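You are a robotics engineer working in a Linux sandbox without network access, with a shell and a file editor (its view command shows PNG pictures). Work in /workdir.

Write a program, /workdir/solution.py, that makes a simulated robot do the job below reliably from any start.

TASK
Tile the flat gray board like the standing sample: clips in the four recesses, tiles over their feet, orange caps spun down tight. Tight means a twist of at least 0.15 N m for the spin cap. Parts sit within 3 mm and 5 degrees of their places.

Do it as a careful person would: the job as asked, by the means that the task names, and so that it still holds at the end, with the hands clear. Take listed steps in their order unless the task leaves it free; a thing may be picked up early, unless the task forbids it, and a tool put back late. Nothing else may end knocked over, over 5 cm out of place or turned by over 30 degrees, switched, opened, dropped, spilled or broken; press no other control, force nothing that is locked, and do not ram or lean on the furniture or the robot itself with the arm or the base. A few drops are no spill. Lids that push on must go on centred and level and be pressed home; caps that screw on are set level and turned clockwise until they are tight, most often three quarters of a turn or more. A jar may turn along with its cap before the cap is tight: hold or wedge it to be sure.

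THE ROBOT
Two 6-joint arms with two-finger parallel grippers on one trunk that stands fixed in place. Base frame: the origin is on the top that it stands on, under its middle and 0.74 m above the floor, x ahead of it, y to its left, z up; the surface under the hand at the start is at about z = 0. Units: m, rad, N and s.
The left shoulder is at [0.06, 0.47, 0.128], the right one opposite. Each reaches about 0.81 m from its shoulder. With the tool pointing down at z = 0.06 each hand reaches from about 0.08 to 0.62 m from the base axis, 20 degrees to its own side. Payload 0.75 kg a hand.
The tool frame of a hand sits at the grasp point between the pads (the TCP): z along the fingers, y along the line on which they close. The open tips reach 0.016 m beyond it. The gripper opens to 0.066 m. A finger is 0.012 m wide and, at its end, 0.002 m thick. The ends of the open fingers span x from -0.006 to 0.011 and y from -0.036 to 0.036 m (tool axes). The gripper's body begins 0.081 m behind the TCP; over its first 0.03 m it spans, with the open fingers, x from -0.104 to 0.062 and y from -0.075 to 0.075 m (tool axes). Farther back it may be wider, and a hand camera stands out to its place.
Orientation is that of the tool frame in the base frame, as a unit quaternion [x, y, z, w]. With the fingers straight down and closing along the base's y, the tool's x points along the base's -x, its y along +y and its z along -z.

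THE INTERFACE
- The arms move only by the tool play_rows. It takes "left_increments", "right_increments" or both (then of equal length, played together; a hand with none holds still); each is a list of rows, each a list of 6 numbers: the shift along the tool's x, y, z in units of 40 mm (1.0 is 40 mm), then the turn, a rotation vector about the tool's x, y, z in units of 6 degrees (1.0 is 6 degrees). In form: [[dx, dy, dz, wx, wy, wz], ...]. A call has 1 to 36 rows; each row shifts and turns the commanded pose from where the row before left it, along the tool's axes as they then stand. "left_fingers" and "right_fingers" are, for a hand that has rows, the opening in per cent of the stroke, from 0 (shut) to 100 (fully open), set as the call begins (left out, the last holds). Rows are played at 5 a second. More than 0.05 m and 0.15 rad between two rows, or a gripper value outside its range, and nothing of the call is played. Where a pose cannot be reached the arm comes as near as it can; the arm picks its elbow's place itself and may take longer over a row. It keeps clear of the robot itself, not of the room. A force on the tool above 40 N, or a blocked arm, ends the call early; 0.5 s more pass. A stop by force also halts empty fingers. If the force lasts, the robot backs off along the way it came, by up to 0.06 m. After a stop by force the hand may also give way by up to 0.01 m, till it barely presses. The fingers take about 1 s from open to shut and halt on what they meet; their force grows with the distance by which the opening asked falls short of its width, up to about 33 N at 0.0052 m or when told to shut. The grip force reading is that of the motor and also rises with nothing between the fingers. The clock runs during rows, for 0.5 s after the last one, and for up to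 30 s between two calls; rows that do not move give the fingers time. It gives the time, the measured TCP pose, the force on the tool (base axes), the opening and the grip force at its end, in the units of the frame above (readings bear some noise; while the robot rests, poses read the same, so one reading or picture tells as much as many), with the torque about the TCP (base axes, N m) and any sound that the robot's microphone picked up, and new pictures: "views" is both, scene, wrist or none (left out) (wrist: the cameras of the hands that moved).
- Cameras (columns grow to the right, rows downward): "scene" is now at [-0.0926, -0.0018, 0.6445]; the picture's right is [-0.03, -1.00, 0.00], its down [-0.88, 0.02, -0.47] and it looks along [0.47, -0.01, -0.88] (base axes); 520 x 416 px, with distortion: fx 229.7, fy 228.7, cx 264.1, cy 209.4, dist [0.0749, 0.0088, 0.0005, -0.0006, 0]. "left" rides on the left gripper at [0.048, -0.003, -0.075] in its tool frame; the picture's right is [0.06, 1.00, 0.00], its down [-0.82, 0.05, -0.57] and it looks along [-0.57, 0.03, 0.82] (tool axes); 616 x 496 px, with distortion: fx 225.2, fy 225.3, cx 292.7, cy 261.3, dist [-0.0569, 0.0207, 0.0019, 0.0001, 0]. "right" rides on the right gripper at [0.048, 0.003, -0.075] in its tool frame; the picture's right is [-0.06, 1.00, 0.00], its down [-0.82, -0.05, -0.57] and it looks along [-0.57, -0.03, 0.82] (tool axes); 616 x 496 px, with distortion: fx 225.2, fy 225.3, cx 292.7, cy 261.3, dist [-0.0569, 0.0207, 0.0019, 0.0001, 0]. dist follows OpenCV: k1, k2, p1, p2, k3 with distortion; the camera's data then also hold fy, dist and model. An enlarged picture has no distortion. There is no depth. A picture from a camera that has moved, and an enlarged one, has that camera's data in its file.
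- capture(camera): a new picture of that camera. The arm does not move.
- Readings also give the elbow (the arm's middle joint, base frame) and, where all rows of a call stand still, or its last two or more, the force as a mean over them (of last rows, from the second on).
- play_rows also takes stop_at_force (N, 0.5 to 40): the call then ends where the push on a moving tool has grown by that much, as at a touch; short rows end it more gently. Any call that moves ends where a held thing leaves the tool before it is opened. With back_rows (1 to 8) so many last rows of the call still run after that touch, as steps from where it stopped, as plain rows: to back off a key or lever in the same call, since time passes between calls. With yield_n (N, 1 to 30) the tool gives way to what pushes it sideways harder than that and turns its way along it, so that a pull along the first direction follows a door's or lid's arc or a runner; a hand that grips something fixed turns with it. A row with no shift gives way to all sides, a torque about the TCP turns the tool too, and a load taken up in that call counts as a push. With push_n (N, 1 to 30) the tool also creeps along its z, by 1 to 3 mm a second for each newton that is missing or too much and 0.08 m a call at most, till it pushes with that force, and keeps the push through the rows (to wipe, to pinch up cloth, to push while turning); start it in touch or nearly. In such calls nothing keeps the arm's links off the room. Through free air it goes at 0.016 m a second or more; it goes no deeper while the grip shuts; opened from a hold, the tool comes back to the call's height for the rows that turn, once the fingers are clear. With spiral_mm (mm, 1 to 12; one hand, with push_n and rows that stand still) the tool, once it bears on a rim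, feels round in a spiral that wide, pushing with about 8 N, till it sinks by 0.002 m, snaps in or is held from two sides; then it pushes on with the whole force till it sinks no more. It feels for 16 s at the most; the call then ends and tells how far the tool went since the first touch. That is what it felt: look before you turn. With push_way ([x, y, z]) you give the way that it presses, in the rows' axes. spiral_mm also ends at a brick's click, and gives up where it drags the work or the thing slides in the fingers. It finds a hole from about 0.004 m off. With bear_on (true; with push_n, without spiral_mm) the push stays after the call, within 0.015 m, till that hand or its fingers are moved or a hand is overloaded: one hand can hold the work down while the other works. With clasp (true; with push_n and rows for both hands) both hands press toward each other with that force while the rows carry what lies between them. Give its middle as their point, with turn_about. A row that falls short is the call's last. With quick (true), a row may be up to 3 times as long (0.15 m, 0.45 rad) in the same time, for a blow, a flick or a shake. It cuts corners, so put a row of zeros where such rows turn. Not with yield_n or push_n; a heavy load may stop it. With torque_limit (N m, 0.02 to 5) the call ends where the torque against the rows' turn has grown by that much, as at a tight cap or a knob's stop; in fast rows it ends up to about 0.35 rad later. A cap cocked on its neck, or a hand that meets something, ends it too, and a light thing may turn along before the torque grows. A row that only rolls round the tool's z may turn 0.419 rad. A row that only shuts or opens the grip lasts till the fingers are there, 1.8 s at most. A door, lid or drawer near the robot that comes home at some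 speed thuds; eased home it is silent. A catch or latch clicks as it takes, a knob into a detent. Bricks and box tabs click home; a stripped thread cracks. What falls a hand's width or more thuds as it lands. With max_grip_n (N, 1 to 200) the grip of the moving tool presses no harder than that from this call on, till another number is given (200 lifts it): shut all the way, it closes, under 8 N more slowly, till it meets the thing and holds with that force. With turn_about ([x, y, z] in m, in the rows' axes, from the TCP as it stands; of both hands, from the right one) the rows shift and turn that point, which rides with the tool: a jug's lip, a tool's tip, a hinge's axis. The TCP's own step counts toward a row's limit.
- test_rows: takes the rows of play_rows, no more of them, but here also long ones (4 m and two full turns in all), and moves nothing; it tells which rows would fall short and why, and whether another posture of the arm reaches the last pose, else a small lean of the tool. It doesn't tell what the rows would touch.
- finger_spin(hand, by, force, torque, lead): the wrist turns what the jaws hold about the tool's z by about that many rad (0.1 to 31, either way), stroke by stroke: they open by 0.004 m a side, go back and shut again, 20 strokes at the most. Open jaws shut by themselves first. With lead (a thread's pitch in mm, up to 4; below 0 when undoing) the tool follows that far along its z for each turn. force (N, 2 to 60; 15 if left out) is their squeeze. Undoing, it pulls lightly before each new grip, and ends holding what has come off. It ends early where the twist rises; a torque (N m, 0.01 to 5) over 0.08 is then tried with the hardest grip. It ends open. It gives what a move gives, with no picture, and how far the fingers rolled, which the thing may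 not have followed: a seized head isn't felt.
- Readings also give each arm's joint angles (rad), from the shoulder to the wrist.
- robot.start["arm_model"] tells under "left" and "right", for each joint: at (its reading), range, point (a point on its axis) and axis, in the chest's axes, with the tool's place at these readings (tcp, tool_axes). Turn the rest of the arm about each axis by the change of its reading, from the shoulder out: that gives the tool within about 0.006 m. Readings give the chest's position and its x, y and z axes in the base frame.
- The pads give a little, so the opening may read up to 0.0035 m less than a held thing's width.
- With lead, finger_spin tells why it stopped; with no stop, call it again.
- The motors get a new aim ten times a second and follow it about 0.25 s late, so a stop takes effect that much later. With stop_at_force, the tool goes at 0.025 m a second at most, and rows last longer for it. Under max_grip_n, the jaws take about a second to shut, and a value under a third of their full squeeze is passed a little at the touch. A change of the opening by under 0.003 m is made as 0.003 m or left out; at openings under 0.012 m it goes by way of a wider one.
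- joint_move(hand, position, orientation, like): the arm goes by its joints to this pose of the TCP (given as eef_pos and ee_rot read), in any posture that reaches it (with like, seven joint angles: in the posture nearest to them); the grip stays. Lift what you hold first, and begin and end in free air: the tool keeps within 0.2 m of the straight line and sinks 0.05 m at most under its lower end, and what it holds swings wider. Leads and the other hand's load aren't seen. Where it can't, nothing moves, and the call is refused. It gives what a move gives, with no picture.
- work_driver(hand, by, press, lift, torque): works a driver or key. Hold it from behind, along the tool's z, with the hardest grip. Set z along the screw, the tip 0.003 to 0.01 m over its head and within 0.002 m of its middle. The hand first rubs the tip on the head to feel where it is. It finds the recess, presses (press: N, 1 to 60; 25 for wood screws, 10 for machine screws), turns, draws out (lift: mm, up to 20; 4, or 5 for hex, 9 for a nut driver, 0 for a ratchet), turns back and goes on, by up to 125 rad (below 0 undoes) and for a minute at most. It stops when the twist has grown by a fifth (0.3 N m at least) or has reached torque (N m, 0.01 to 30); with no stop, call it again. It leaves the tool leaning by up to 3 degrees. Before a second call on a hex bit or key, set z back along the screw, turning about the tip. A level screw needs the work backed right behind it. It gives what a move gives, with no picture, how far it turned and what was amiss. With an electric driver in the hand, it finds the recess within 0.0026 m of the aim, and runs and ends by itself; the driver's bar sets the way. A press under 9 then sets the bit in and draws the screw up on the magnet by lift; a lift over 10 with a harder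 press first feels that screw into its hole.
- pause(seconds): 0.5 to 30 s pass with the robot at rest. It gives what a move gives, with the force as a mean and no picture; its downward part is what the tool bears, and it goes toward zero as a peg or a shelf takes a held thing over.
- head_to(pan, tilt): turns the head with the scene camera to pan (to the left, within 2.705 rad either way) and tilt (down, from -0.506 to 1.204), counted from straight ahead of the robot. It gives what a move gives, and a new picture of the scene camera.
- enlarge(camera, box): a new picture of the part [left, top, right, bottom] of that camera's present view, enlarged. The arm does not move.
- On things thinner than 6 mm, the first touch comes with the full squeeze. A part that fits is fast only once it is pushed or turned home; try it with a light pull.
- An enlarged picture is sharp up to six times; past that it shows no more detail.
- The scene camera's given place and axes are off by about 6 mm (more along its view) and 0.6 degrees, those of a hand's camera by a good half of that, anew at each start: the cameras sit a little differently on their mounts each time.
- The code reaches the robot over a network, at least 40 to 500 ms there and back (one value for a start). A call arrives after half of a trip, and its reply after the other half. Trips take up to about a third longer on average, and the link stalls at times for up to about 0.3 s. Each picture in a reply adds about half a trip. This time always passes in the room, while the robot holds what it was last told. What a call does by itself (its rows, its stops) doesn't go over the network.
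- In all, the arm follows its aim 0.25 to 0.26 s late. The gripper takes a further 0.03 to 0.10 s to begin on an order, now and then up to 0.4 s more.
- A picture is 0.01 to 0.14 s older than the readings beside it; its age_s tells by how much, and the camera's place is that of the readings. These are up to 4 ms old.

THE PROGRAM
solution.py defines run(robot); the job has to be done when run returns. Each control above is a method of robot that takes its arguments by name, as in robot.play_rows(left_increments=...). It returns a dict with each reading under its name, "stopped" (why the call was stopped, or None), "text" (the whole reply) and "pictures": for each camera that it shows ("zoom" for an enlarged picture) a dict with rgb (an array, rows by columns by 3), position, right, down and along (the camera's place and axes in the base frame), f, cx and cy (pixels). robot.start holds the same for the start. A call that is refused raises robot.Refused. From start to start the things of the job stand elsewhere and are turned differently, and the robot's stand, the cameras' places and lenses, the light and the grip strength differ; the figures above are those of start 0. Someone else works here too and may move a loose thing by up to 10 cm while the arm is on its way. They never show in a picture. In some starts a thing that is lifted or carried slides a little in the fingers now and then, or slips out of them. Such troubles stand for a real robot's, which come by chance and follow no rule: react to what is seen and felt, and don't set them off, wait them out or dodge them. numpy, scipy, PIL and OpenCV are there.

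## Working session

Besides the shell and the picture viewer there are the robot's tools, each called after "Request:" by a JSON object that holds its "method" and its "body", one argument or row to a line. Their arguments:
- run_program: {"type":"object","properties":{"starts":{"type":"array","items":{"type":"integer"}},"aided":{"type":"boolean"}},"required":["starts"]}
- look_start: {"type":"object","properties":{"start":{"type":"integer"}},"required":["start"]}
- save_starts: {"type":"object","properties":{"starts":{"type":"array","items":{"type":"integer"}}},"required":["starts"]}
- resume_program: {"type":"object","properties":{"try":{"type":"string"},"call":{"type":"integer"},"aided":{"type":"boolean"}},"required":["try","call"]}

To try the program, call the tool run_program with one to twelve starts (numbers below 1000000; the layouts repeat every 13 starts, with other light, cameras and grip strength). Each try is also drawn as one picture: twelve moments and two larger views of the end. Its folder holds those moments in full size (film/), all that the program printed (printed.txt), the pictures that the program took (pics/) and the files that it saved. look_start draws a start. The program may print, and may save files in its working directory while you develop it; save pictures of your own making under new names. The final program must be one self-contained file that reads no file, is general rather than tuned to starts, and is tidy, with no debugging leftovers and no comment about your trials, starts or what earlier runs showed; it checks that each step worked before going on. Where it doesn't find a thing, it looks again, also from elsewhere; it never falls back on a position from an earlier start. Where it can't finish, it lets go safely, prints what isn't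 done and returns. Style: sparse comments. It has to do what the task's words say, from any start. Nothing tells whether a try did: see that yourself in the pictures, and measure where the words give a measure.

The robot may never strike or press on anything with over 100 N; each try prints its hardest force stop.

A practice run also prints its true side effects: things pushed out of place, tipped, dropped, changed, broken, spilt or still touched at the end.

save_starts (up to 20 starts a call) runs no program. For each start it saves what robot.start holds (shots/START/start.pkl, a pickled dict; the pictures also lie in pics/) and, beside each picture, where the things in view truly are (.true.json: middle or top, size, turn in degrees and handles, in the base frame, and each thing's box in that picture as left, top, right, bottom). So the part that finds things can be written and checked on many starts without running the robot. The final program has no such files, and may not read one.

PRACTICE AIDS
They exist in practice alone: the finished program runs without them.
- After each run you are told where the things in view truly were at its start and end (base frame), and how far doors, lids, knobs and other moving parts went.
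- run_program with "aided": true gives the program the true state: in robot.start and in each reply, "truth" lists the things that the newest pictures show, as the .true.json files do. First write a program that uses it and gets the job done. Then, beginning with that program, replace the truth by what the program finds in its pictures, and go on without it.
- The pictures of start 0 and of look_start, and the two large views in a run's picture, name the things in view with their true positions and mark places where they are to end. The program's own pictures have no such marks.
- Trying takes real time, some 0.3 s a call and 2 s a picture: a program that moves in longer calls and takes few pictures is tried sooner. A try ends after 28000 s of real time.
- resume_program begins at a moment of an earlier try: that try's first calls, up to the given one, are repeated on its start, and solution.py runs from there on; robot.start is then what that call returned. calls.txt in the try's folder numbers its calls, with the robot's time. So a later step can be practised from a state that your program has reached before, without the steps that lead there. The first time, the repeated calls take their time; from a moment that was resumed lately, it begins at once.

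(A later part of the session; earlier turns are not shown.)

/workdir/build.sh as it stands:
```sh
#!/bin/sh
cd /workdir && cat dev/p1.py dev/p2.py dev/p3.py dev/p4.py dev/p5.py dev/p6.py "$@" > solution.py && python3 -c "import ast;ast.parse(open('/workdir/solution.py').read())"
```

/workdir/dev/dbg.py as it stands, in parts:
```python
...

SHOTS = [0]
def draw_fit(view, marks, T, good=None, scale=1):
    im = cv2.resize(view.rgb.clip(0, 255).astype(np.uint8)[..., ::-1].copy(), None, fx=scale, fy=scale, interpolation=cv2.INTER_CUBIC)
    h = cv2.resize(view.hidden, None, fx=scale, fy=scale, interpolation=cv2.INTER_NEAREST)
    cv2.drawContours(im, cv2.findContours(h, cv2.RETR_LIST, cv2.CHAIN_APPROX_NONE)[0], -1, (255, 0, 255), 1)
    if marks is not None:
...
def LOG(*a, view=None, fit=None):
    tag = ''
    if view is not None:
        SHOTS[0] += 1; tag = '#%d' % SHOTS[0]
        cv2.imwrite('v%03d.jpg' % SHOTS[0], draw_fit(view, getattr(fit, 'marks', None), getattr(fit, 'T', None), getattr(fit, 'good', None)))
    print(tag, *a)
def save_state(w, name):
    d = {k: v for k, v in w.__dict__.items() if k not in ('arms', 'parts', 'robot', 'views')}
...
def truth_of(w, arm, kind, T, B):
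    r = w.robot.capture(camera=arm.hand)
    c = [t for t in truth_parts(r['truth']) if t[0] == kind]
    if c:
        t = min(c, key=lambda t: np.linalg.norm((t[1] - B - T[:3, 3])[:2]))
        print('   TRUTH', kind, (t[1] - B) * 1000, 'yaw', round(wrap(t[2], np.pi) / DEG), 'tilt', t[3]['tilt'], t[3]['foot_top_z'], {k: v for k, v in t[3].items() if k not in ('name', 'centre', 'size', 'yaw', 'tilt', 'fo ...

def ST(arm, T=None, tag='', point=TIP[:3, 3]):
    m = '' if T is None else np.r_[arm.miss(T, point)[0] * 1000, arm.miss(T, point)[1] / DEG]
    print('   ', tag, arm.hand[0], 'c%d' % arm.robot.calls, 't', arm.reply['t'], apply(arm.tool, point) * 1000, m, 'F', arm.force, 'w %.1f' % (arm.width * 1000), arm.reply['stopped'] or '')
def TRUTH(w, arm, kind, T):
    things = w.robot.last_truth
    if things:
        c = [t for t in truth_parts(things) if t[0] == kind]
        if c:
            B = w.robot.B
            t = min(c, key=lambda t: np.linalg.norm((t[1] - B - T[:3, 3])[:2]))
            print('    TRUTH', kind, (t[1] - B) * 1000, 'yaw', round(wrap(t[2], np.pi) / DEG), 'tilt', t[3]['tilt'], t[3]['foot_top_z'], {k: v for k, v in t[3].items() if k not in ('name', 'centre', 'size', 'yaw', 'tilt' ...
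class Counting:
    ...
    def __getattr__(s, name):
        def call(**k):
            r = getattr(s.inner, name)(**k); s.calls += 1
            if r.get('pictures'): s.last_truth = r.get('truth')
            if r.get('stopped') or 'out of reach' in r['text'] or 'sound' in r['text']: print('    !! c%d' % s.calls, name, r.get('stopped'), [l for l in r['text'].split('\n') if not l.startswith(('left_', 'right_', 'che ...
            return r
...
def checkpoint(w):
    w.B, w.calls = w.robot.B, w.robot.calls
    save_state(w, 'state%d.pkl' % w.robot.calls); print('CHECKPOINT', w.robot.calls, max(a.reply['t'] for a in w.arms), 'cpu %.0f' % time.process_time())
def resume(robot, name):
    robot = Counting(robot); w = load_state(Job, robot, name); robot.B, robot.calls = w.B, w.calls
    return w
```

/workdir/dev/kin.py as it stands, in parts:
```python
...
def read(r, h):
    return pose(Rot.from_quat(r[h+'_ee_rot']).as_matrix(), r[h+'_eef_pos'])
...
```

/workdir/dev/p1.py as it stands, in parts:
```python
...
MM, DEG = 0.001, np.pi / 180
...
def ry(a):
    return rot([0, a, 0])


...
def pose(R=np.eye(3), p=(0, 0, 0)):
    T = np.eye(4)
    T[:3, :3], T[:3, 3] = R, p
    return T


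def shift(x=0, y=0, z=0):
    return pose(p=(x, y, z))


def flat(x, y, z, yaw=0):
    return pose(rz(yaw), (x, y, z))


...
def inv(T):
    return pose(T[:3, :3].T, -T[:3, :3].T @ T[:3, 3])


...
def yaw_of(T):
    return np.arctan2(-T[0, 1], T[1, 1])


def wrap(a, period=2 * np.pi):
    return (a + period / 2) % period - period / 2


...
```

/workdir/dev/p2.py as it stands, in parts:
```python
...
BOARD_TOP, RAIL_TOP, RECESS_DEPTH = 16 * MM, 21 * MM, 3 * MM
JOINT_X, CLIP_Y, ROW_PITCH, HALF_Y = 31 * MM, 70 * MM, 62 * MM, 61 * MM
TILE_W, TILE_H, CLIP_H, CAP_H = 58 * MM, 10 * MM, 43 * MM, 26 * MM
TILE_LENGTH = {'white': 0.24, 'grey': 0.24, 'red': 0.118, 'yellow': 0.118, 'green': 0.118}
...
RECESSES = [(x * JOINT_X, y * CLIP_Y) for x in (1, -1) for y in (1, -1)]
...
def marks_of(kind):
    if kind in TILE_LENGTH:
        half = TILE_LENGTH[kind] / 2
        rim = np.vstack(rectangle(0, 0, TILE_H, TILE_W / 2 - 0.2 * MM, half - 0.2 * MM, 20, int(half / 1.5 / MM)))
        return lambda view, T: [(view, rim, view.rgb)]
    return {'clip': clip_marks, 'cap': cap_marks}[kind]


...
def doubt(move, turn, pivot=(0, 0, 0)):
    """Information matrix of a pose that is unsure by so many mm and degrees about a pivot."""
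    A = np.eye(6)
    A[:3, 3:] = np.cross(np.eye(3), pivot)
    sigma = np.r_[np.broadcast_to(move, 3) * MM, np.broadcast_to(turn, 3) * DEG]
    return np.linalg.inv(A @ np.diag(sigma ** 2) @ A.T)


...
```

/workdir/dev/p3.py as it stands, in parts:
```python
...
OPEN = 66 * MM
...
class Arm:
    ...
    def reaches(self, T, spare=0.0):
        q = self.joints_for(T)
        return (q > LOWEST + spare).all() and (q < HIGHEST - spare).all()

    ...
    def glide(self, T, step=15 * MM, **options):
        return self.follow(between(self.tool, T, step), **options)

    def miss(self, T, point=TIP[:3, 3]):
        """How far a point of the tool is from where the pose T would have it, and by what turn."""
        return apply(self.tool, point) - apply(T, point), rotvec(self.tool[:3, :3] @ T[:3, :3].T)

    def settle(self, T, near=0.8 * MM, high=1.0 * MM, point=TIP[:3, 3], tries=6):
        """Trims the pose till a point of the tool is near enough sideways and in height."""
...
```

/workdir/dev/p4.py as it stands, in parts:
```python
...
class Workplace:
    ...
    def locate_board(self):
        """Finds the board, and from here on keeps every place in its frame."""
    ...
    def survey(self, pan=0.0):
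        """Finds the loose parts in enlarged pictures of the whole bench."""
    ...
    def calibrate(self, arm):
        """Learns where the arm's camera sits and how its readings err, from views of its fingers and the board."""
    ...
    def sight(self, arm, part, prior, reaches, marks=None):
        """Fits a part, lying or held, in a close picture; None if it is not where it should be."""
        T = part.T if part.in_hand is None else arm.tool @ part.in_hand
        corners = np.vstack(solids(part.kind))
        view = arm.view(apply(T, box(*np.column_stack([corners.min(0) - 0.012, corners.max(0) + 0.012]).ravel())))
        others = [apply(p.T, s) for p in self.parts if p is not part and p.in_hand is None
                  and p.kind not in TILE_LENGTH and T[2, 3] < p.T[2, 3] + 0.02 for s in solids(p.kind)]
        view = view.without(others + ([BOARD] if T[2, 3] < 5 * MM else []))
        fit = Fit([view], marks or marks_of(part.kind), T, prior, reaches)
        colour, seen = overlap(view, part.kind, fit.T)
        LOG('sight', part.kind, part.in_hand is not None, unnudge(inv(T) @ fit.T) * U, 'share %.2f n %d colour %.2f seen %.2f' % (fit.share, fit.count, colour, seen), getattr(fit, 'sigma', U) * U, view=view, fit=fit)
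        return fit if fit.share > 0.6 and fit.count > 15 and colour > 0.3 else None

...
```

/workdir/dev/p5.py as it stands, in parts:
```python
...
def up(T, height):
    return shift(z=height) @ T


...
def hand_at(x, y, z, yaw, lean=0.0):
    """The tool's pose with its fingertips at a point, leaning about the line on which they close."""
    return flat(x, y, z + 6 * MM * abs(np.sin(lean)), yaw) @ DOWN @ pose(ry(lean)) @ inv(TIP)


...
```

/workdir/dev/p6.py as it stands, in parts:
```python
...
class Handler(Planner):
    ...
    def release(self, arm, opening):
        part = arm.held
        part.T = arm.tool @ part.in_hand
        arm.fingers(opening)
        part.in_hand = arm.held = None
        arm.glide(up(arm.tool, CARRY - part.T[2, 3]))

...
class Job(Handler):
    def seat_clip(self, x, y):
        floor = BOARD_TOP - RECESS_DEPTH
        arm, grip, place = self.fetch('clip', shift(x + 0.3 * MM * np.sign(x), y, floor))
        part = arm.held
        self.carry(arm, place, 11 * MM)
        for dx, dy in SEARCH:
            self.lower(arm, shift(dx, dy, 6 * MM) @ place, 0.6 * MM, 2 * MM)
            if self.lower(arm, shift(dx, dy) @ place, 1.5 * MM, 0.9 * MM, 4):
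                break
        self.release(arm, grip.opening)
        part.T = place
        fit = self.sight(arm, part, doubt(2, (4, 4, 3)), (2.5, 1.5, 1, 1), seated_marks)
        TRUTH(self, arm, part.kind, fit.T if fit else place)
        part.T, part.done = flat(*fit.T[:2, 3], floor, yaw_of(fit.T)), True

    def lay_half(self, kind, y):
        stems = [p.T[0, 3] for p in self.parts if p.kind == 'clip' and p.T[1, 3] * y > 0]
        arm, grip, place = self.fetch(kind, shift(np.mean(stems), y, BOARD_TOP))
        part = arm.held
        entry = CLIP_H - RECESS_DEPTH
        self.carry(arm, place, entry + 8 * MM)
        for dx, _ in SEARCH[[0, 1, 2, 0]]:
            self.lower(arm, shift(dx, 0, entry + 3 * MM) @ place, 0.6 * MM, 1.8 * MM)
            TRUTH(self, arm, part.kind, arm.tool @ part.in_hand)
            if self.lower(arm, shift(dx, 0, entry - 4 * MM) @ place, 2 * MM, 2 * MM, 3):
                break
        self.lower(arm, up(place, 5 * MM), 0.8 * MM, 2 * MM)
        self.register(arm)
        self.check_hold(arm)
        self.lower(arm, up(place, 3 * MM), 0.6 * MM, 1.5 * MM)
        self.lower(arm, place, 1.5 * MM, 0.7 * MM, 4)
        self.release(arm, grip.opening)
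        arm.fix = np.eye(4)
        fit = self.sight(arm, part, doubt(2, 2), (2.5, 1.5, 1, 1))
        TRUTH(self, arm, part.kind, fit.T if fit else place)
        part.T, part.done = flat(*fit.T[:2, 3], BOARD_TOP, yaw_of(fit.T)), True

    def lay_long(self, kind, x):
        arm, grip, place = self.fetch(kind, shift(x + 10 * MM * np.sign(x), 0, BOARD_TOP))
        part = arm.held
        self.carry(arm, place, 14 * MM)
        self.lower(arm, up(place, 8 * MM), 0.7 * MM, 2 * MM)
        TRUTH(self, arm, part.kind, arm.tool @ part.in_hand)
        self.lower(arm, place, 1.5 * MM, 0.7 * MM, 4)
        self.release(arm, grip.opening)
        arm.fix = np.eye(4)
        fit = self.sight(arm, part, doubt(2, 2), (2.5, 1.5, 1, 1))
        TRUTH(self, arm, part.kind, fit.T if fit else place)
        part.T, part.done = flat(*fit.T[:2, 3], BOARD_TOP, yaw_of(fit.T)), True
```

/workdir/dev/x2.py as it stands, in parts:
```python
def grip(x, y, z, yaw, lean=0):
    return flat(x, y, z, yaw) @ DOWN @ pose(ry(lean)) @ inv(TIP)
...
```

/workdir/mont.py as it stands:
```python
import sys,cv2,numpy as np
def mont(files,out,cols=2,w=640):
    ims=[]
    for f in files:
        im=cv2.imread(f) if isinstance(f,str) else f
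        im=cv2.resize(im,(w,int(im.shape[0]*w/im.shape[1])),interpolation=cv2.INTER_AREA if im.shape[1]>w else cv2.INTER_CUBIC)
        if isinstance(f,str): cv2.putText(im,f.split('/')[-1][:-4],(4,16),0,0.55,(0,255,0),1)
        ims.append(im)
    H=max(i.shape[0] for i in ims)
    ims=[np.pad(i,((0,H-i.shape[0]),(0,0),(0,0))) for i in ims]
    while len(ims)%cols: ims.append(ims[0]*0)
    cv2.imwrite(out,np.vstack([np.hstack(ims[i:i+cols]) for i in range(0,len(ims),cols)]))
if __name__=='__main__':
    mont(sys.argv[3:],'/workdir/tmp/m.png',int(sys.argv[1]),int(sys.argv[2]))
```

```bash
cd /workdir && cat runs/012_start1/printed.txt | cut -c1-190 | tail -n +16; python3 mont.py 3 520 runs/012_start1/v029.jpg runs/012_start1/v031.jpg runs/012_start1/v032.jpg runs/012_start1/v033.jpg runs/012_start1/v034.jpg runs/012_start9/v025.jpg
```

```text
CHECKPOINT 42 113.6 cpu 17
 fetch clip [  -2.13 -199.25   -0.  ] right direct [31.3 70.  13. ] lean 14 y 0 cost 3.8
#1 sight clip False [-0.39  1.34  0.61 -0.02 -0.01  0.7 ] share 1.00 n 61 colour 0.99 seen 1.00 [0.04 0.04 0.29 0.49 0.49 0.19]
#2 sight clip False [ 0.2  -0.28 -0.28  0.43 -0.01 -0.01] share 1.00 n 63 colour 0.98 seen 1.00 [0.03 0.03 0.2  0.13 0.48 0.17]
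    grasp r c48 t 120.9 [  -3.33 -199.86   22.66] [-0.55 -1.25 -1.13 -0.29  0.09  0.16] F [-0.8 -1.7 -0.5] w 40.1 
    shut r c49 t 122.6 [  -3.47 -199.9    21.87] [-0.69 -1.29 -1.92 -0.37  0.13 -0.11] F [-1.4 -1.6  2. ] w 1.3 
    lifted r c50 t 124.2 [  -2.66 -199.04   92.63] [ 0.11 -0.44 -2.82 -0.17  0.12 -0.08] F [-0.4 -0.6 -2.4] w 1.3 
#3 sight clip True [-0.58  0.23 -0.22 -0.05  0.03 -1.86] share 1.00 n 36 colour 0.98 seen 0.43 [0.05 0.06 0.33 1.94 0.4  0.25]
    over r c52 t 131.3 [32.64 70.35 94.39] [ 2.05 -0.59  0.63 -0.09 -0.05  0.36] F [-3.6 -6.2 -1.8] w 1.3 
#4 sight clip True [ 0.07  0.03  0.5  -0.18  0.01 -0.29] share 1.00 n 35 colour 1.00 seen 0.43 [0.05 0.06 0.34 1.96 0.4  0.25]
    lowered r c55 t 133.9 [31.85 69.94 20.45] [ 0.55 -0.06  1.45  0.    0.2  -0.32] F [ 0.1  0.5 -0.7] w 1.3 
    glid r c56 t 134.7 [31.21 70.53 14.61] [-0.09  0.53  1.61 -0.   -0.16 -0.08] F [1.9 2.6 1.3] w 1.3 
    lowered r c58 t 136.6 [31.74 70.74 13.86] [ 0.44  0.74  0.86  0.33 -0.15 -0.17] F [2.3 3.2 8.1] w 1.3 
#5 sight clip False [ 0.15 -0.66  0.94  0.25  0.16  0.18] share 1.00 n 48 colour 0.98 seen 1.00 [0.05 0.04 0.24 0.13 1.71 0.21]
    TRUTH clip [31. 71. 35.] yaw 0 tilt 0 [0.013, 0.056] {}  est [31.15 70.66 13.94] 0.2
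CHECKPOINT 61 140.1 cpu 17
 fetch clip [  53.83 -152.57   -0.  ] right direct [-31.3  70.   13. ] lean 7 y 0 cost 2.2
#6 sight clip False [-0.99  0.18  0.75 -0.03  0.06  0.16] share 1.00 n 46 colour 0.99 seen 0.94 [0.03 0.08 0.31 0.49 0.48 0.23]
#7 sight clip False [-0.01 -0.06 -0.26  0.01  0.02  0.15] share 0.96 n 44 colour 0.98 seen 0.92 [0.03 0.09 0.24 0.49 0.47 0.25]
    grasp r c72 t 155.0 [  52.31 -152.77   21.52] [-0.57 -0.35 -1.7  -0.27  0.13 -0.27] F [-0.8 -0.2 -1. ] w 40.3 
    shut r c73 t 156.7 [  52.7  -152.53   22.03] [-0.17 -0.11 -1.19 -0.18  0.18  0.06] F [ 0.9 -0.2 -0.2] w 1.3 
    lifted r c74 t 158.3 [  52.12 -151.61   92.23] [-0.75  0.81 -2.5   0.09  0.12  0.33] F [ 1.1 -0.1 -2.8] w 1.3 
#8 sight clip True [ 0.06  0.03 -0.37 -0.35  0.02 -0.1 ] share 1.00 n 46 colour 0.98 seen 0.75 [0.04 0.15 0.21 1.57 0.37 0.26]
    over r c76 t 161.6 [-31.9   70.69  94.8 ] [-0.61  0.96  0.89 -0.4  -0.1   0.28] F [-2.6 -7.6 -0.2] w 1.3 
#9 sight clip True [-0.2  -0.21  0.38  0.03  0.1   0.12] share 1.00 n 46 colour 0.95 seen 0.75 [0.04 0.15 0.21 1.55 0.37 0.26]
    lowered r c81 t 165.9 [-31.23  69.64  18.89] [ 0.07 -0.36 -0.11  0.05  0.26 -0.08] F [-1.3 -2.6 -1.6] w 1.3 
    lowered r c85 t 169.2 [-31.19  69.11  14.54] [ 0.11 -0.89  1.54 -0.13 -0.07 -0.04] F [-0.2 -2.4 -0.1] w 1.3 
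    lowered r c91 t 174.3 [-31.06  70.18  18.78] [-0.66  0.18 -0.22 -0.03  0.16  0.17] F [1.  2.5 1.2] w 1.3 
    lowered r c92 t 175.2 [-29.44  69.04  13.52] [ 0.96 -0.96  0.52 -0.21 -0.3  -0.22] F [1.2 2.7 0.5] w 1.3 
#10 sight clip False [ 2.19 -1.39  0.49  0.74 -0.11 -0.07] share 1.00 n 56 colour 0.96 seen 1.00 [0.04 0.08 0.25 0.16 0.1  0.17]
    TRUTH clip [-30.  69.  35.] yaw 0 tilt 0 [0.013, 0.056] {}  est [-29.11  68.61  13.49] -0.1
CHECKPOINT 95 178.1 cpu 18
 fetch clip [  90.31 -199.56   -0.  ] right direct [ 31.3 -70.   13. ] lean 0 y 0 cost 0.2
#11 sight clip False [-1.01  1.22 -0.32  0.62 -0.1   1.26] share 1.00 n 73 colour 0.98 seen 1.00 [0.04 0.07 0.27 0.16 0.11 0.21]
#12 sight clip False [ 0.45 -0.12  0.19  0.37  0.05  0.08] share 0.92 n 70 colour 0.96 seen 1.00 [0.04 0.07 0.23 0.18 0.09 0.22]
    grasp r c103 t 187.1 [  90.04 -199.56   20.77] [ 0.56 -0.4  -1.1  -0.05 -0.03  0.  ] F [-3.3 -2.3 -0.5] w 40.3 
    shut r c104 t 188.5 [  89.59 -199.45   21.38] [ 0.11 -0.29 -0.5  -0.08  0.12  0.11] F [-3.  -2.9  0.3] w 1.3 
    lifted r c105 t 190.2 [  89.59 -198.2    89.96] [ 0.1   0.96 -4.04 -0.17  0.34 -0.04] F [ 0.8  0.2 -2.5] w 1.3 
#13 sight clip True [ 0.09 -0.03  0.29 -0.73  0.05 -0.11] share 1.00 n 42 colour 0.95 seen 0.65 [0.04 0.13 0.25 1.82 0.39 0.29]
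    over r c107 t 192.5 [ 32.82 -69.96  97.06] [ 1.57  0.6   3.85  0.21 -0.59  0.04] F [-2.4 -3.6 -0.7] w 1.3 
#14 sight clip True [-0.08 -0.29  0.58  0.11  0.01  0.1 ] share 1.00 n 42 colour 0.99 seen 0.65 [0.04 0.12 0.24 1.81 0.39 0.28]
    glid r c110 t 195.0 [ 31.42 -71.01  19.12] [ 0.12 -1.01  0.12 -0.2   0.01  0.02] F [-3.1 -2.5  0.1] w 1.3 
    lowered r c116 t 200.1 [ 31.76 -70.74  15.51] [ 0.46 -0.74 -3.49 -0.21 -0.15 -0.  ] F [ 0.  -0.1 -0.1] w 1.3 
    lowered r c118 t 201.8 [ 31.68 -70.63  13.8 ] [ 0.38 -0.63  0.8  -0.05 -0.16 -0.01] F [-1.1 -3.   2.7] w 1.3 
#15 sight clip False [ 0.39 -0.96  0.97  0.77 -0.11 -0.02] share 1.00 n 54 colour 0.97 seen 1.00 [0.04 0.07 0.24 0.15 0.1  0.16]
    TRUTH clip [ 31. -71.  35.] yaw 0 tilt 0 [0.013, 0.056] {}  est [ 31.69 -70.96  13.97] -0.0
CHECKPOINT 121 204.9 cpu 18
 fetch clip [143.29 -83.55  -0.  ] right relay [20.  0. 16.] lean 0 y 0 cost 5.1
#16 sight clip False [-0.73  0.03  0.25  0.08 -0.82  1.4 ] share 1.00 n 64 colour 0.92 seen 1.00 [0.09 0.04 0.33 0.48 0.45 0.19]
#17 sight clip False [0.31 0.02 0.66 0.06 1.06 0.04] share 0.98 n 55 colour 0.76 seen 1.00 [0.07 0.04 0.32 0.49 0.19 0.21]
    grasp r c127 t 213.9 [142.57 -83.26  23.05] [-0.39  0.34  0.13 -0.12 -0.13  0.19] F [1.  0.3 1.4] w 40.3 
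    shut r c128 t 215.6 [142.28 -83.41  22.2 ] [-0.68  0.19 -0.72  0.31  0.25  0.08] F [-0.6 -1.6  5. ] w 8.9 
    lifted r c129 t 217.2 [143.66 -85.    87.42] [ 0.71 -1.4  -6.58 -0.6   0.3   0.02] F [-0.8 -0.9 -1.2] w 8.9 
#18 sight clip True [-0.26 -0.05 -0.71  0.19  0.64 -0.1 ] share 1.00 n 41 colour 0.73 seen 0.72 [0.09 0.09 0.34 1.74 0.25 0.38]
    over r c131 t 220.6 [19.32  0.06 87.04] [-0.37 -0.45 -6.95 -1.01  0.2   0.46] F [4.4 8.  0.7] w 8.9 
#19 sight clip True [0.11 0.07 0.38 0.43 0.24 0.14] share 1.00 n 41 colour 0.91 seen 0.72 [0.08 0.09 0.33 1.73 0.24 0.37]
    glid r c134 t 223.1 [21.36  0.01 23.48] [ 1.36  0.01  7.48  0.75 -0.48 -0.21] F [-0.6 -0.8  1.3] w 8.9 
    lowered r c135 t 224.0 [20.45 -1.27 16.73] [ 0.45 -1.27  0.73 -0.03 -0.01 -0.21] F [-3.2 -5.9  0.7] w 8.9 
 fetch clip [20.45 -1.27 16.  ] right direct [-31.3 -70.   13. ] lean 0 y 0 cost 0.1
#20 sight clip False [ 0.28 -0.46 -0.54  0.67 -0.09  0.02] share 1.00 n 74 colour 0.99 seen 1.00 [0.03 0.06 0.24 0.16 0.11 0.2 ]
#21 sight clip False [ 0.06  0.1   0.03  0.07  0.09 -0.18] share 1.00 n 73 colour 0.99 seen 1.00 [0.04 0.07 0.21 0.17 0.09 0.22]
    grasp r c144 t 235.2 [20.03 -1.79 38.15] [-0.02  0.09  0.66  0.24 -0.19  0.2 ] F [-0.5 -0.1  1.2] w 39.9 
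    shut r c145 t 236.8 [19.62 -3.62 35.1 ] [-0.44 -1.73 -2.39 -0.32  0.14  0.08] F [-2.9 -5.6 -0.7] w 1.3 
    lifted r c146 t 238.3 [19.84 -2.75 84.05] [-0.22 -0.87 -9.95 -0.97  0.48 -0.21] F [ 0.4  1.7 -1.3] w 1.3 
#22 sight clip True [ 0.08  0.07  0.16 -0.61  0.03 -0.05] share 1.00 n 40 colour 0.97 seen 0.58 [0.04 0.13 0.27 1.92 0.39 0.3 ]
    over r c148 t 241.2 [-32.32 -73.56  93.09] [-0.86 -2.01  1.65  0.36 -0.08 -0.37] F [ 3.   5.  -0.2] w 1.3 
#23 sight clip True [-0.02 -0.13  0.16 -0.08 -0.02  0.07] share 1.00 n 40 colour 0.99 seen 0.58 [0.04 0.13 0.26 1.91 0.39 0.3 ]
    glid r c151 t 244.0 [-32.84 -71.81  18.59] [-1.54 -1.81 -0.41 -0.49  0.24  0.24] F [-1.4 -2.9  0.6] w 1.3 
    lowered r c157 t 249.2 [-32.76 -73.21  16.69] [-1.46 -3.21 -2.31 -0.66  0.24 -0.09] F [-0.9 -0.4 -0.3] w 1.3 
    lowered r c159 t 250.9 [-30.45 -69.66  13.16] [ 0.85  0.34  0.16 -0.02 -0.1  -0.11] F [-1.4 -1.4  1.2] w 1.3 
#24 sight clip False [ 0.82  0.03  0.82  0.71 -0.12 -0.16] share 1.00 n 54 colour 0.97 seen 1.00 [0.04 0.07 0.24 0.15 0.1  0.16]
    TRUTH clip [-31. -70.  35.] yaw 0 tilt 0 [0.013, 0.056] {}  est [-30.48 -69.97  13.82] -0.2
CHECKPOINT 162 254.0 cpu 20
 fetch red [  55.73 -381.54   -0.  ] right direct [ 1.02 61.   16.  ] lean 0 y -18 cost 3.2
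#25 sight red False [ 0.58  0.78 -2.04 -0.74  0.25 -0.08] share 1.00 n 118 colour 0.72 seen 1.00 [0.06 0.06 0.18 0.3  0.42 0.08]
#26 sight red False [ 0.02 -0.8   0.64  0.24 -0.21  0.26] share 0.95 n 92 colour 0.72 seen 0.62 [0.06 0.36 0.2  0.29 0.44 0.1 ]
    grasp r c168 t 261.9 [  58.29 -365.19    0.81] [-1.28 -1.23 -0.45 -0.04  0.35 -0.07] F [ 0.7 -0.4  0.9] w 65.9 
    shut r c169 t 263.7 [  58.2  -365.23    0.61] [-1.38 -1.27 -0.66 -0.14  0.29 -0.14] F [-1.  0.  5.] w 57.4 
    lifted r c170 t 265.3 [  58.97 -363.69   71.26] [-0.61  0.26 -3.4   0.04  0.46 -0.01] F [ 0.6  0.7 -3. ] w 57.4 
#27 sight red True [-0.24  1.04  0.04 -0.17 -0.08  0.28] share 0.99 n 79 colour 0.73 seen 0.49 [0.05 0.37 0.15 0.25 0.34 0.09]
    over r c172 t 271.3 [ 0.64 45.82 72.03] [-0.5   2.28 -1.73 -0.39 -0.84  0.  ] F [-3.8 -7.2 -2. ] w 57.4 
#28 register [0.26 0.01 0.02] [ 0.08  0.05 -0.08] share 1.00 n 282
#29 sight red True [ 0.21  0.05  0.02 -0.04 -0.06 -0.56] share 0.93 n 74 colour 0.53 seen 0.49 [0.05 0.38 0.15 0.25 0.35 0.09]
    lowered r c177 t 275.1 [ 0.65 60.84 58.61] [-0.37 -0.16 -0.39  0.1   0.18  0.07] F [ 5.1  9.9 -1.4] w 57.4 
    TRUTH red [ 1. 60. 60.] yaw -1 tilt 0 [0.054, 0.065] {}  est [ 0.65 60.84 58.61] 0.1
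    glid r c178 t 275.9 [ 0.24 60.54 52.78] [-0.78 -0.46  0.78  0.02  0.27  0.03] F [ 3.   6.7 -0.9] w 57.4 
    lowered r c178 t 275.9 [ 0.24 60.54 52.78] [-0.78 -0.46  0.78  0.02  0.27  0.03] F [ 3.   6.7 -0.9] w 57.4 
    glid r c179 t 277.4 [ 1.96 60.74 27.79] [ 0.94 -0.26  6.79  0.17 -0.23  0.03] F [1.6 1.3 0. ] w 57.4 
    lowered r c185 t 282.5 [ 0.25 60.02 18.01] [-0.77 -0.98 -2.99 -0.39  0.18  0.  ] F [-0.3 -0.7 -1.5] w 57.4 
#30 register [-0.17 -0.2  -0.25] [ 0.08 -0.03  0.07] share 1.00 n 315
#31 sight red True [ 0.1  -0.96 -0.45  0.58 -0.06  0.11] share 0.95 n 60 colour 0.47 seen 0.41 [0.07 0.43 0.18 0.27 0.35 0.1 ]
    lowered r c189 t 285.4 [ 0.91 60.81 18.11] [-0.11 -0.19 -0.89  0.11  0.26  0.23] F [-4.3 -6.  -0.6] w 57.4 
    lowered r c193 t 288.8 [ 1.9  61.29 15.15] [ 0.88  0.29 -0.85  0.09 -0.22 -0.12] F [2.2 4.5 4.6] w 57.4 
#32 sight red False [ 0.23  0.59 -1.34 -0.62 -0.5   0.18] share 0.98 n 97 colour 0.55 seen 0.86 [0.07 0.06 0.17 0.31 0.65 0.08]
    TRUTH red [ 1. 62. 21.] yaw 0 tilt 0 [0.016, 0.026] {}  est [ 2.14 61.88 13.82] 0.1
CHECKPOINT 196 292.4 cpu 21
 fetch yellow [-118.08 -225.28    0.  ] right direct [  0.6 -61.   16. ] lean 0 y -18 cost 1.6
#33 sight yellow False [ 0.02 -0.28 -1.85 -0.51  0.03  0.06] share 1.00 n 118 colour 0.33 seen 1.00 [0.06 0.06 0.16 0.28 0.4  0.08]
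#34 sight yellow False [-0.    0.61  0.25 -0.18  0.08  0.02] share 1.00 n 98 colour 0.27 seen 0.62 [0.06 0.34 0.18 0.27 0.43 0.09]
Traceback (most recent call last):
  File "solution.py", line 1254, in run
    w.lay_half(kind, y); checkpoint(w)
    ~~~~~~~~~~^^^^^^^^^
  File "solution.py", line 1125, in lay_half
    arm, grip, place = self.fetch(kind, shift(np.mean(stems), y, BOARD_TOP))
                       ~~~~~~~~~~^^^^^^^^^^^^^^^^^^^^^^^^^^^^^^^^^^^^^^^^^^^
  File "solution.py", line 1094, in fetch
    self.pick(part, arm, grip)
    ~~~~~~~~~^^^^^^^^^^^^^^^^^
  File "solution.py", line 1026, in pick
    raise Trouble(f'a {part.kind} part is no longer in its place')
<run_path>.Trouble: a yellow part is no longer in its place
```

View /workdir/tmp/m.png

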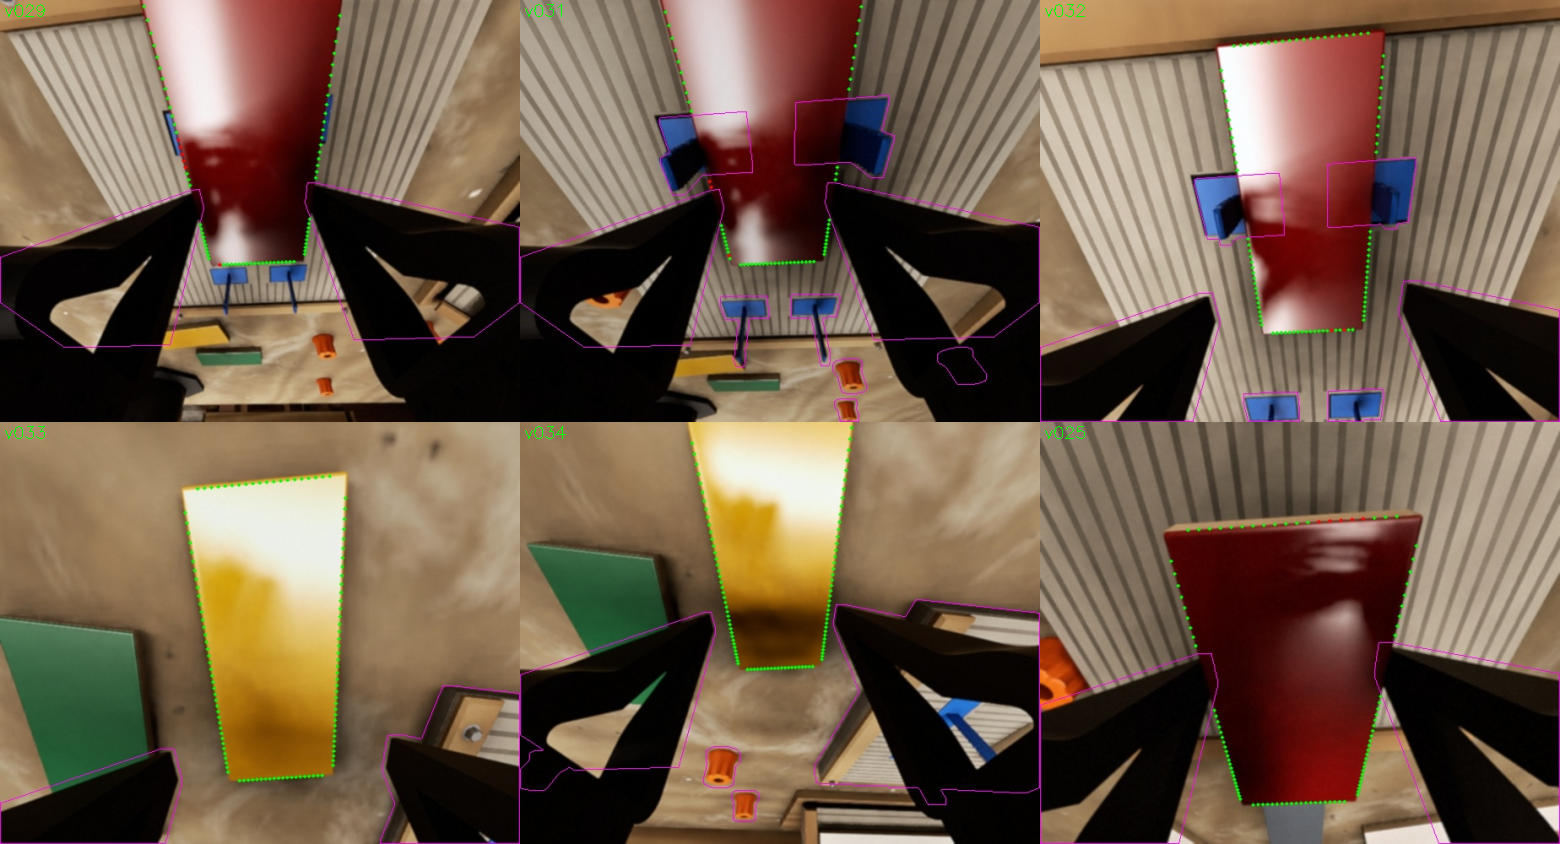

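```bash
cd /workdir && python3 - <<'E'
import re
s=open('dev/dbg.py').read()
s=s.replace("SHOTS = [0]\n","SHOTS = [0]\nimport builtins\ndef flog(*a):\n    with open('log.txt', 'a') as f: builtins.print(*a, file=f)\n")
s=s.replace("    print(tag, *a)\n","    flog(tag, *a)\n").replace("    print('   ', tag, arm.hand[0]","    flog('   ', tag, arm.hand[0]").replace("            print('    TRUTH', kind, (t[1] - B) * 1000, 'yaw', round(wrap(t[2], np.pi) / DEG), 'tilt', t[3]['tilt'], t[3]['foot_top_z'], {k: v for k, v in t[3].items() if k not in ('name', 'centre', 'size', 'yaw', 'tilt', 'foot_top_z', 'box')}, ' est', T[:3, 3] * 1000, round(wrap(yaw_of(T), np.pi) / DEG, 1))\nclass","            flog('    TRUTH', kind, (t[1] - B) * 1000, 'yaw', round(wrap(t[2], np.pi) / DEG), 'tilt', t[3]['tilt'], t[3]['foot_top_z'], {k: v for k, v in t[3].items() if k not in ('name', 'centre', 'size', 'yaw', 'tilt', 'foot_top_z', 'box')}, ' est', T[:3, 3] * 1000, round(wrap(yaw_of(T), np.pi) / DEG, 1))\nclass")
s=s.replace("print('    !! c%d'","flog('    !! c%d'").replace("; print('CHECKPOINT'","; flog('CHECKPOINT'")
open('dev/dbg.py','w').write(s)

s=open('dev/p2.py').read()
s=s.replace("TILE_W / 2 - 0.2 * MM, half - 0.2 * MM","TILE_W / 2 - 0.5 * MM, half - 0.7 * MM")
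open('dev/p2.py','w').write(s)

s=open('dev/p4.py').read()
s=s.replace("return fit if fit.share > 0.6 and fit.count > 15 and colour > 0.3 else None","return fit if fit.share > 0.6 and fit.count > 15 and (colour > 0.3 or part.kind in TILE_LENGTH) else None")
open('dev/p4.py','w').write(s)

s=open('dev/p6.py').read()
old=s[s.index("        self.release(arm, grip.opening)\n        arm.fix = np.eye(4)\n        fit = self.sight(arm, part, doubt(2, 2), (2.5, 1.5, 1, 1))\n        TRUTH(self, arm, part.kind, fit.T if fit else place)\n        part.T, part.done = flat(*fit.T[:2, 3], BOARD_TOP, yaw_of(fit.T)), True\n", s.index("def lay_long")):]
new='''        self.release(arm, grip.opening)
        for _ in range(3):
            part.T = flat(*part.T[:2, 3], BOARD_TOP, yaw_of(part.T))
            fit = self.sight(arm, part, doubt((2, 2, 0.3), (0.3, 0.3, 2)), (2.5, 1.5, 1, 1))
            TRUTH(self, arm, part.kind, fit.T if fit else place)
            part.T = flat(*fit.T[:2, 3], BOARD_TOP, yaw_of(fit.T))
            if abs(part.T[0, 3]) < ROW_PITCH + 1.2 * MM:
                break
            self.push_in(arm, part)
        part.done = True

    def push_in(self, arm, part):
        """Slides a long tile up to the stems with one finger; the hand leans so that the other clears the tiles."""
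        side, yaw = np.sign(part.T[0, 3]), np.sign(yaw_of(arm.tool)) * 90 * DEG
        leaning = [pose(ry(side * 11 * DEG)) @ hand_at(-side * OPEN / 2, 0, 0, yaw, lean * DEG)
                   for lean in (0, 7, -7, 14, -14, 22, -22)]
        start, end = (shift(side * (x + TILE_W / 2), part.T[1, 3], BOARD_TOP + 3.5 * MM)
                      for x in (abs(part.T[0, 3]) + 4 * MM, ROW_PITCH - 0.5 * MM))
        hand = next(T for T in leaning if arm.reaches(up(start @ T, 0.03), 0.1))
        tip = inv(hand)[:3, 3]
        arm.glide(up(start @ hand, 0.02))
        ST(arm, start @ hand, 'above', tip)
        arm.glide(up(start @ hand, 2 * MM), 8 * MM)
        arm.settle(start @ hand, 2 * MM, 1.5 * MM, tip)
        ST(arm, start @ hand, 'beside', tip)
        arm.glide(shift(side * MM) @ end @ hand, 3 * MM)
        ST(arm, end @ hand, 'pushed', tip)
        for _ in range(4):
            short = side * arm.miss(end @ hand, tip)[0][0]
            if short < 0.7 * MM:
                break
            arm.glide(shift(-side * 0.7 * short) @ arm.tool)
            ST(arm, end @ hand, 'pushed', tip)
        arm.glide(shift(side * 4 * MM) @ arm.tool)
        ST(arm, end @ hand, 'back', tip)
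        arm.glide(up(arm.tool, 0.05))
        part.T = flat(side * ROW_PITCH, part.T[1, 3], BOARD_TOP, yaw_of(part.T))
'''
s=s.replace(old,new)
open('dev/p6.py','w').write(s)
E
cat > dev/x4.py <<'E'
def run(robot):
    w = Job(Counting(robot))
    w.locate_board()
    w.parts = w.survey()
    LOG([(p.kind, (p.T[:2, 3] * 1000).round()) for p in w.parts])
    for a in w.arms: w.calibrate(a)
    checkpoint(w)
    for x, y in sorted(RECESSES, key=lambda r: -r[1]):
        w.seat_clip(x, y); checkpoint(w)
    for kind, y in (('red', HALF_Y), ('yellow', -HALF_Y)):
        w.lay_half(kind, y); checkpoint(w)
    for x in (ROW_PITCH, -ROW_PITCH):
        w.lay_long('white', x); checkpoint(w)
E
cat > dev/x5.py <<'E'
def run(robot):
    w = resume(robot, '/workdir/runs/012_start1/state196.pkl')
    w.lay_half('yellow', -HALF_Y); checkpoint(w)
    for x in (ROW_PITCH, -ROW_PITCH):
        w.lay_long('white', x); checkpoint(w)
E
./build.sh dev/dbg.py dev/x5.py; sed -n 194,198p runs/012_start1/calls.txt
```

```text
194 290.9 s play_rows
195 292.4 s play_rows
196 292.5 s enlarge
197 296.5 s play_rows
198 296.6 s enlarge
```

Request:
{"method": "resume_program", "body": {
  "try": "012_start1",
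  "call": 196,
  "aided": true
}}

```text
start 1: the program ran to its end; ended at 428 s after 113 calls; force stops 0; side effects: none; picture: runs/013_start1/film.png
truly, at the start (base frame, m): red half tile middle [0.376, -0.382, 0.005], turned -105.0 degrees; yellow half tile middle [0.202, -0.225, 0.005], turned 10.0 degrees; white long tile middle [0.114, 0.221, 0.005], turned -115.0 degrees; white long tile middle [0.521, 0.301, 0.005], turned -118.0 degrees; leveling clip middle [0.373, -0.153, 0.022], turned -91.0 degrees; leveling clip middle [0.463, -0.083, 0.022], turned 103.0 degrees; leveling clip middle [0.317, -0.199, 0.022], turned 124.0 degrees; leveling clip middle [0.41, -0.199, 0.022], turned 118.0 degrees; spin cap middle [0.563, -0.229, 0.013], turned -165.0 degrees; spin cap middle [0.183, -0.034, 0.013], turned -14.0 degrees; spin cap middle [0.42, -0.262, 0.013], turned 47.0 degrees; spin cap middle [0.456, -0.481, 0.013], turned 101.0 degrees; green half tile middle [0.255, -0.315, 0.005], turned 0.0 degrees; grey long tile middle [0.325, 0.31, 0.005], turned -90.0 degrees
truly, at the end (base frame, m): red half tile middle [0.32, 0.062, 0.021], turned 90.0 degrees; yellow half tile middle [0.32, -0.06, 0.021], turned 90.0 degrees; white long tile middle [0.381, 0.0, 0.021], turned -89.0 degrees; white long tile middle [0.257, -0.001, 0.021], turned 90.0 degrees; leveling clip middle [0.29, 0.069, 0.035], turned -90.0 degrees; leveling clip middle [0.288, -0.07, 0.035], turned 90.0 degrees; leveling clip middle [0.35, 0.071, 0.035], turned -90.0 degrees; leveling clip middle [0.352, -0.07, 0.035], turned 90.0 degrees; spin cap middle [0.563, -0.229, 0.013], turned -165.0 degrees; spin cap middle [0.183, -0.034, 0.013],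 turned -14.0 degrees; spin cap middle [0.42, -0.262, 0.013], turned 47.0 degrees; spin cap middle [0.456, -0.481, 0.013], turned 101.0 degrees; green half tile middle [0.255, -0.315, 0.005], turned 0.0 degrees; grey long tile middle [0.325, 0.31, 0.005], turned -90.0 degrees
```

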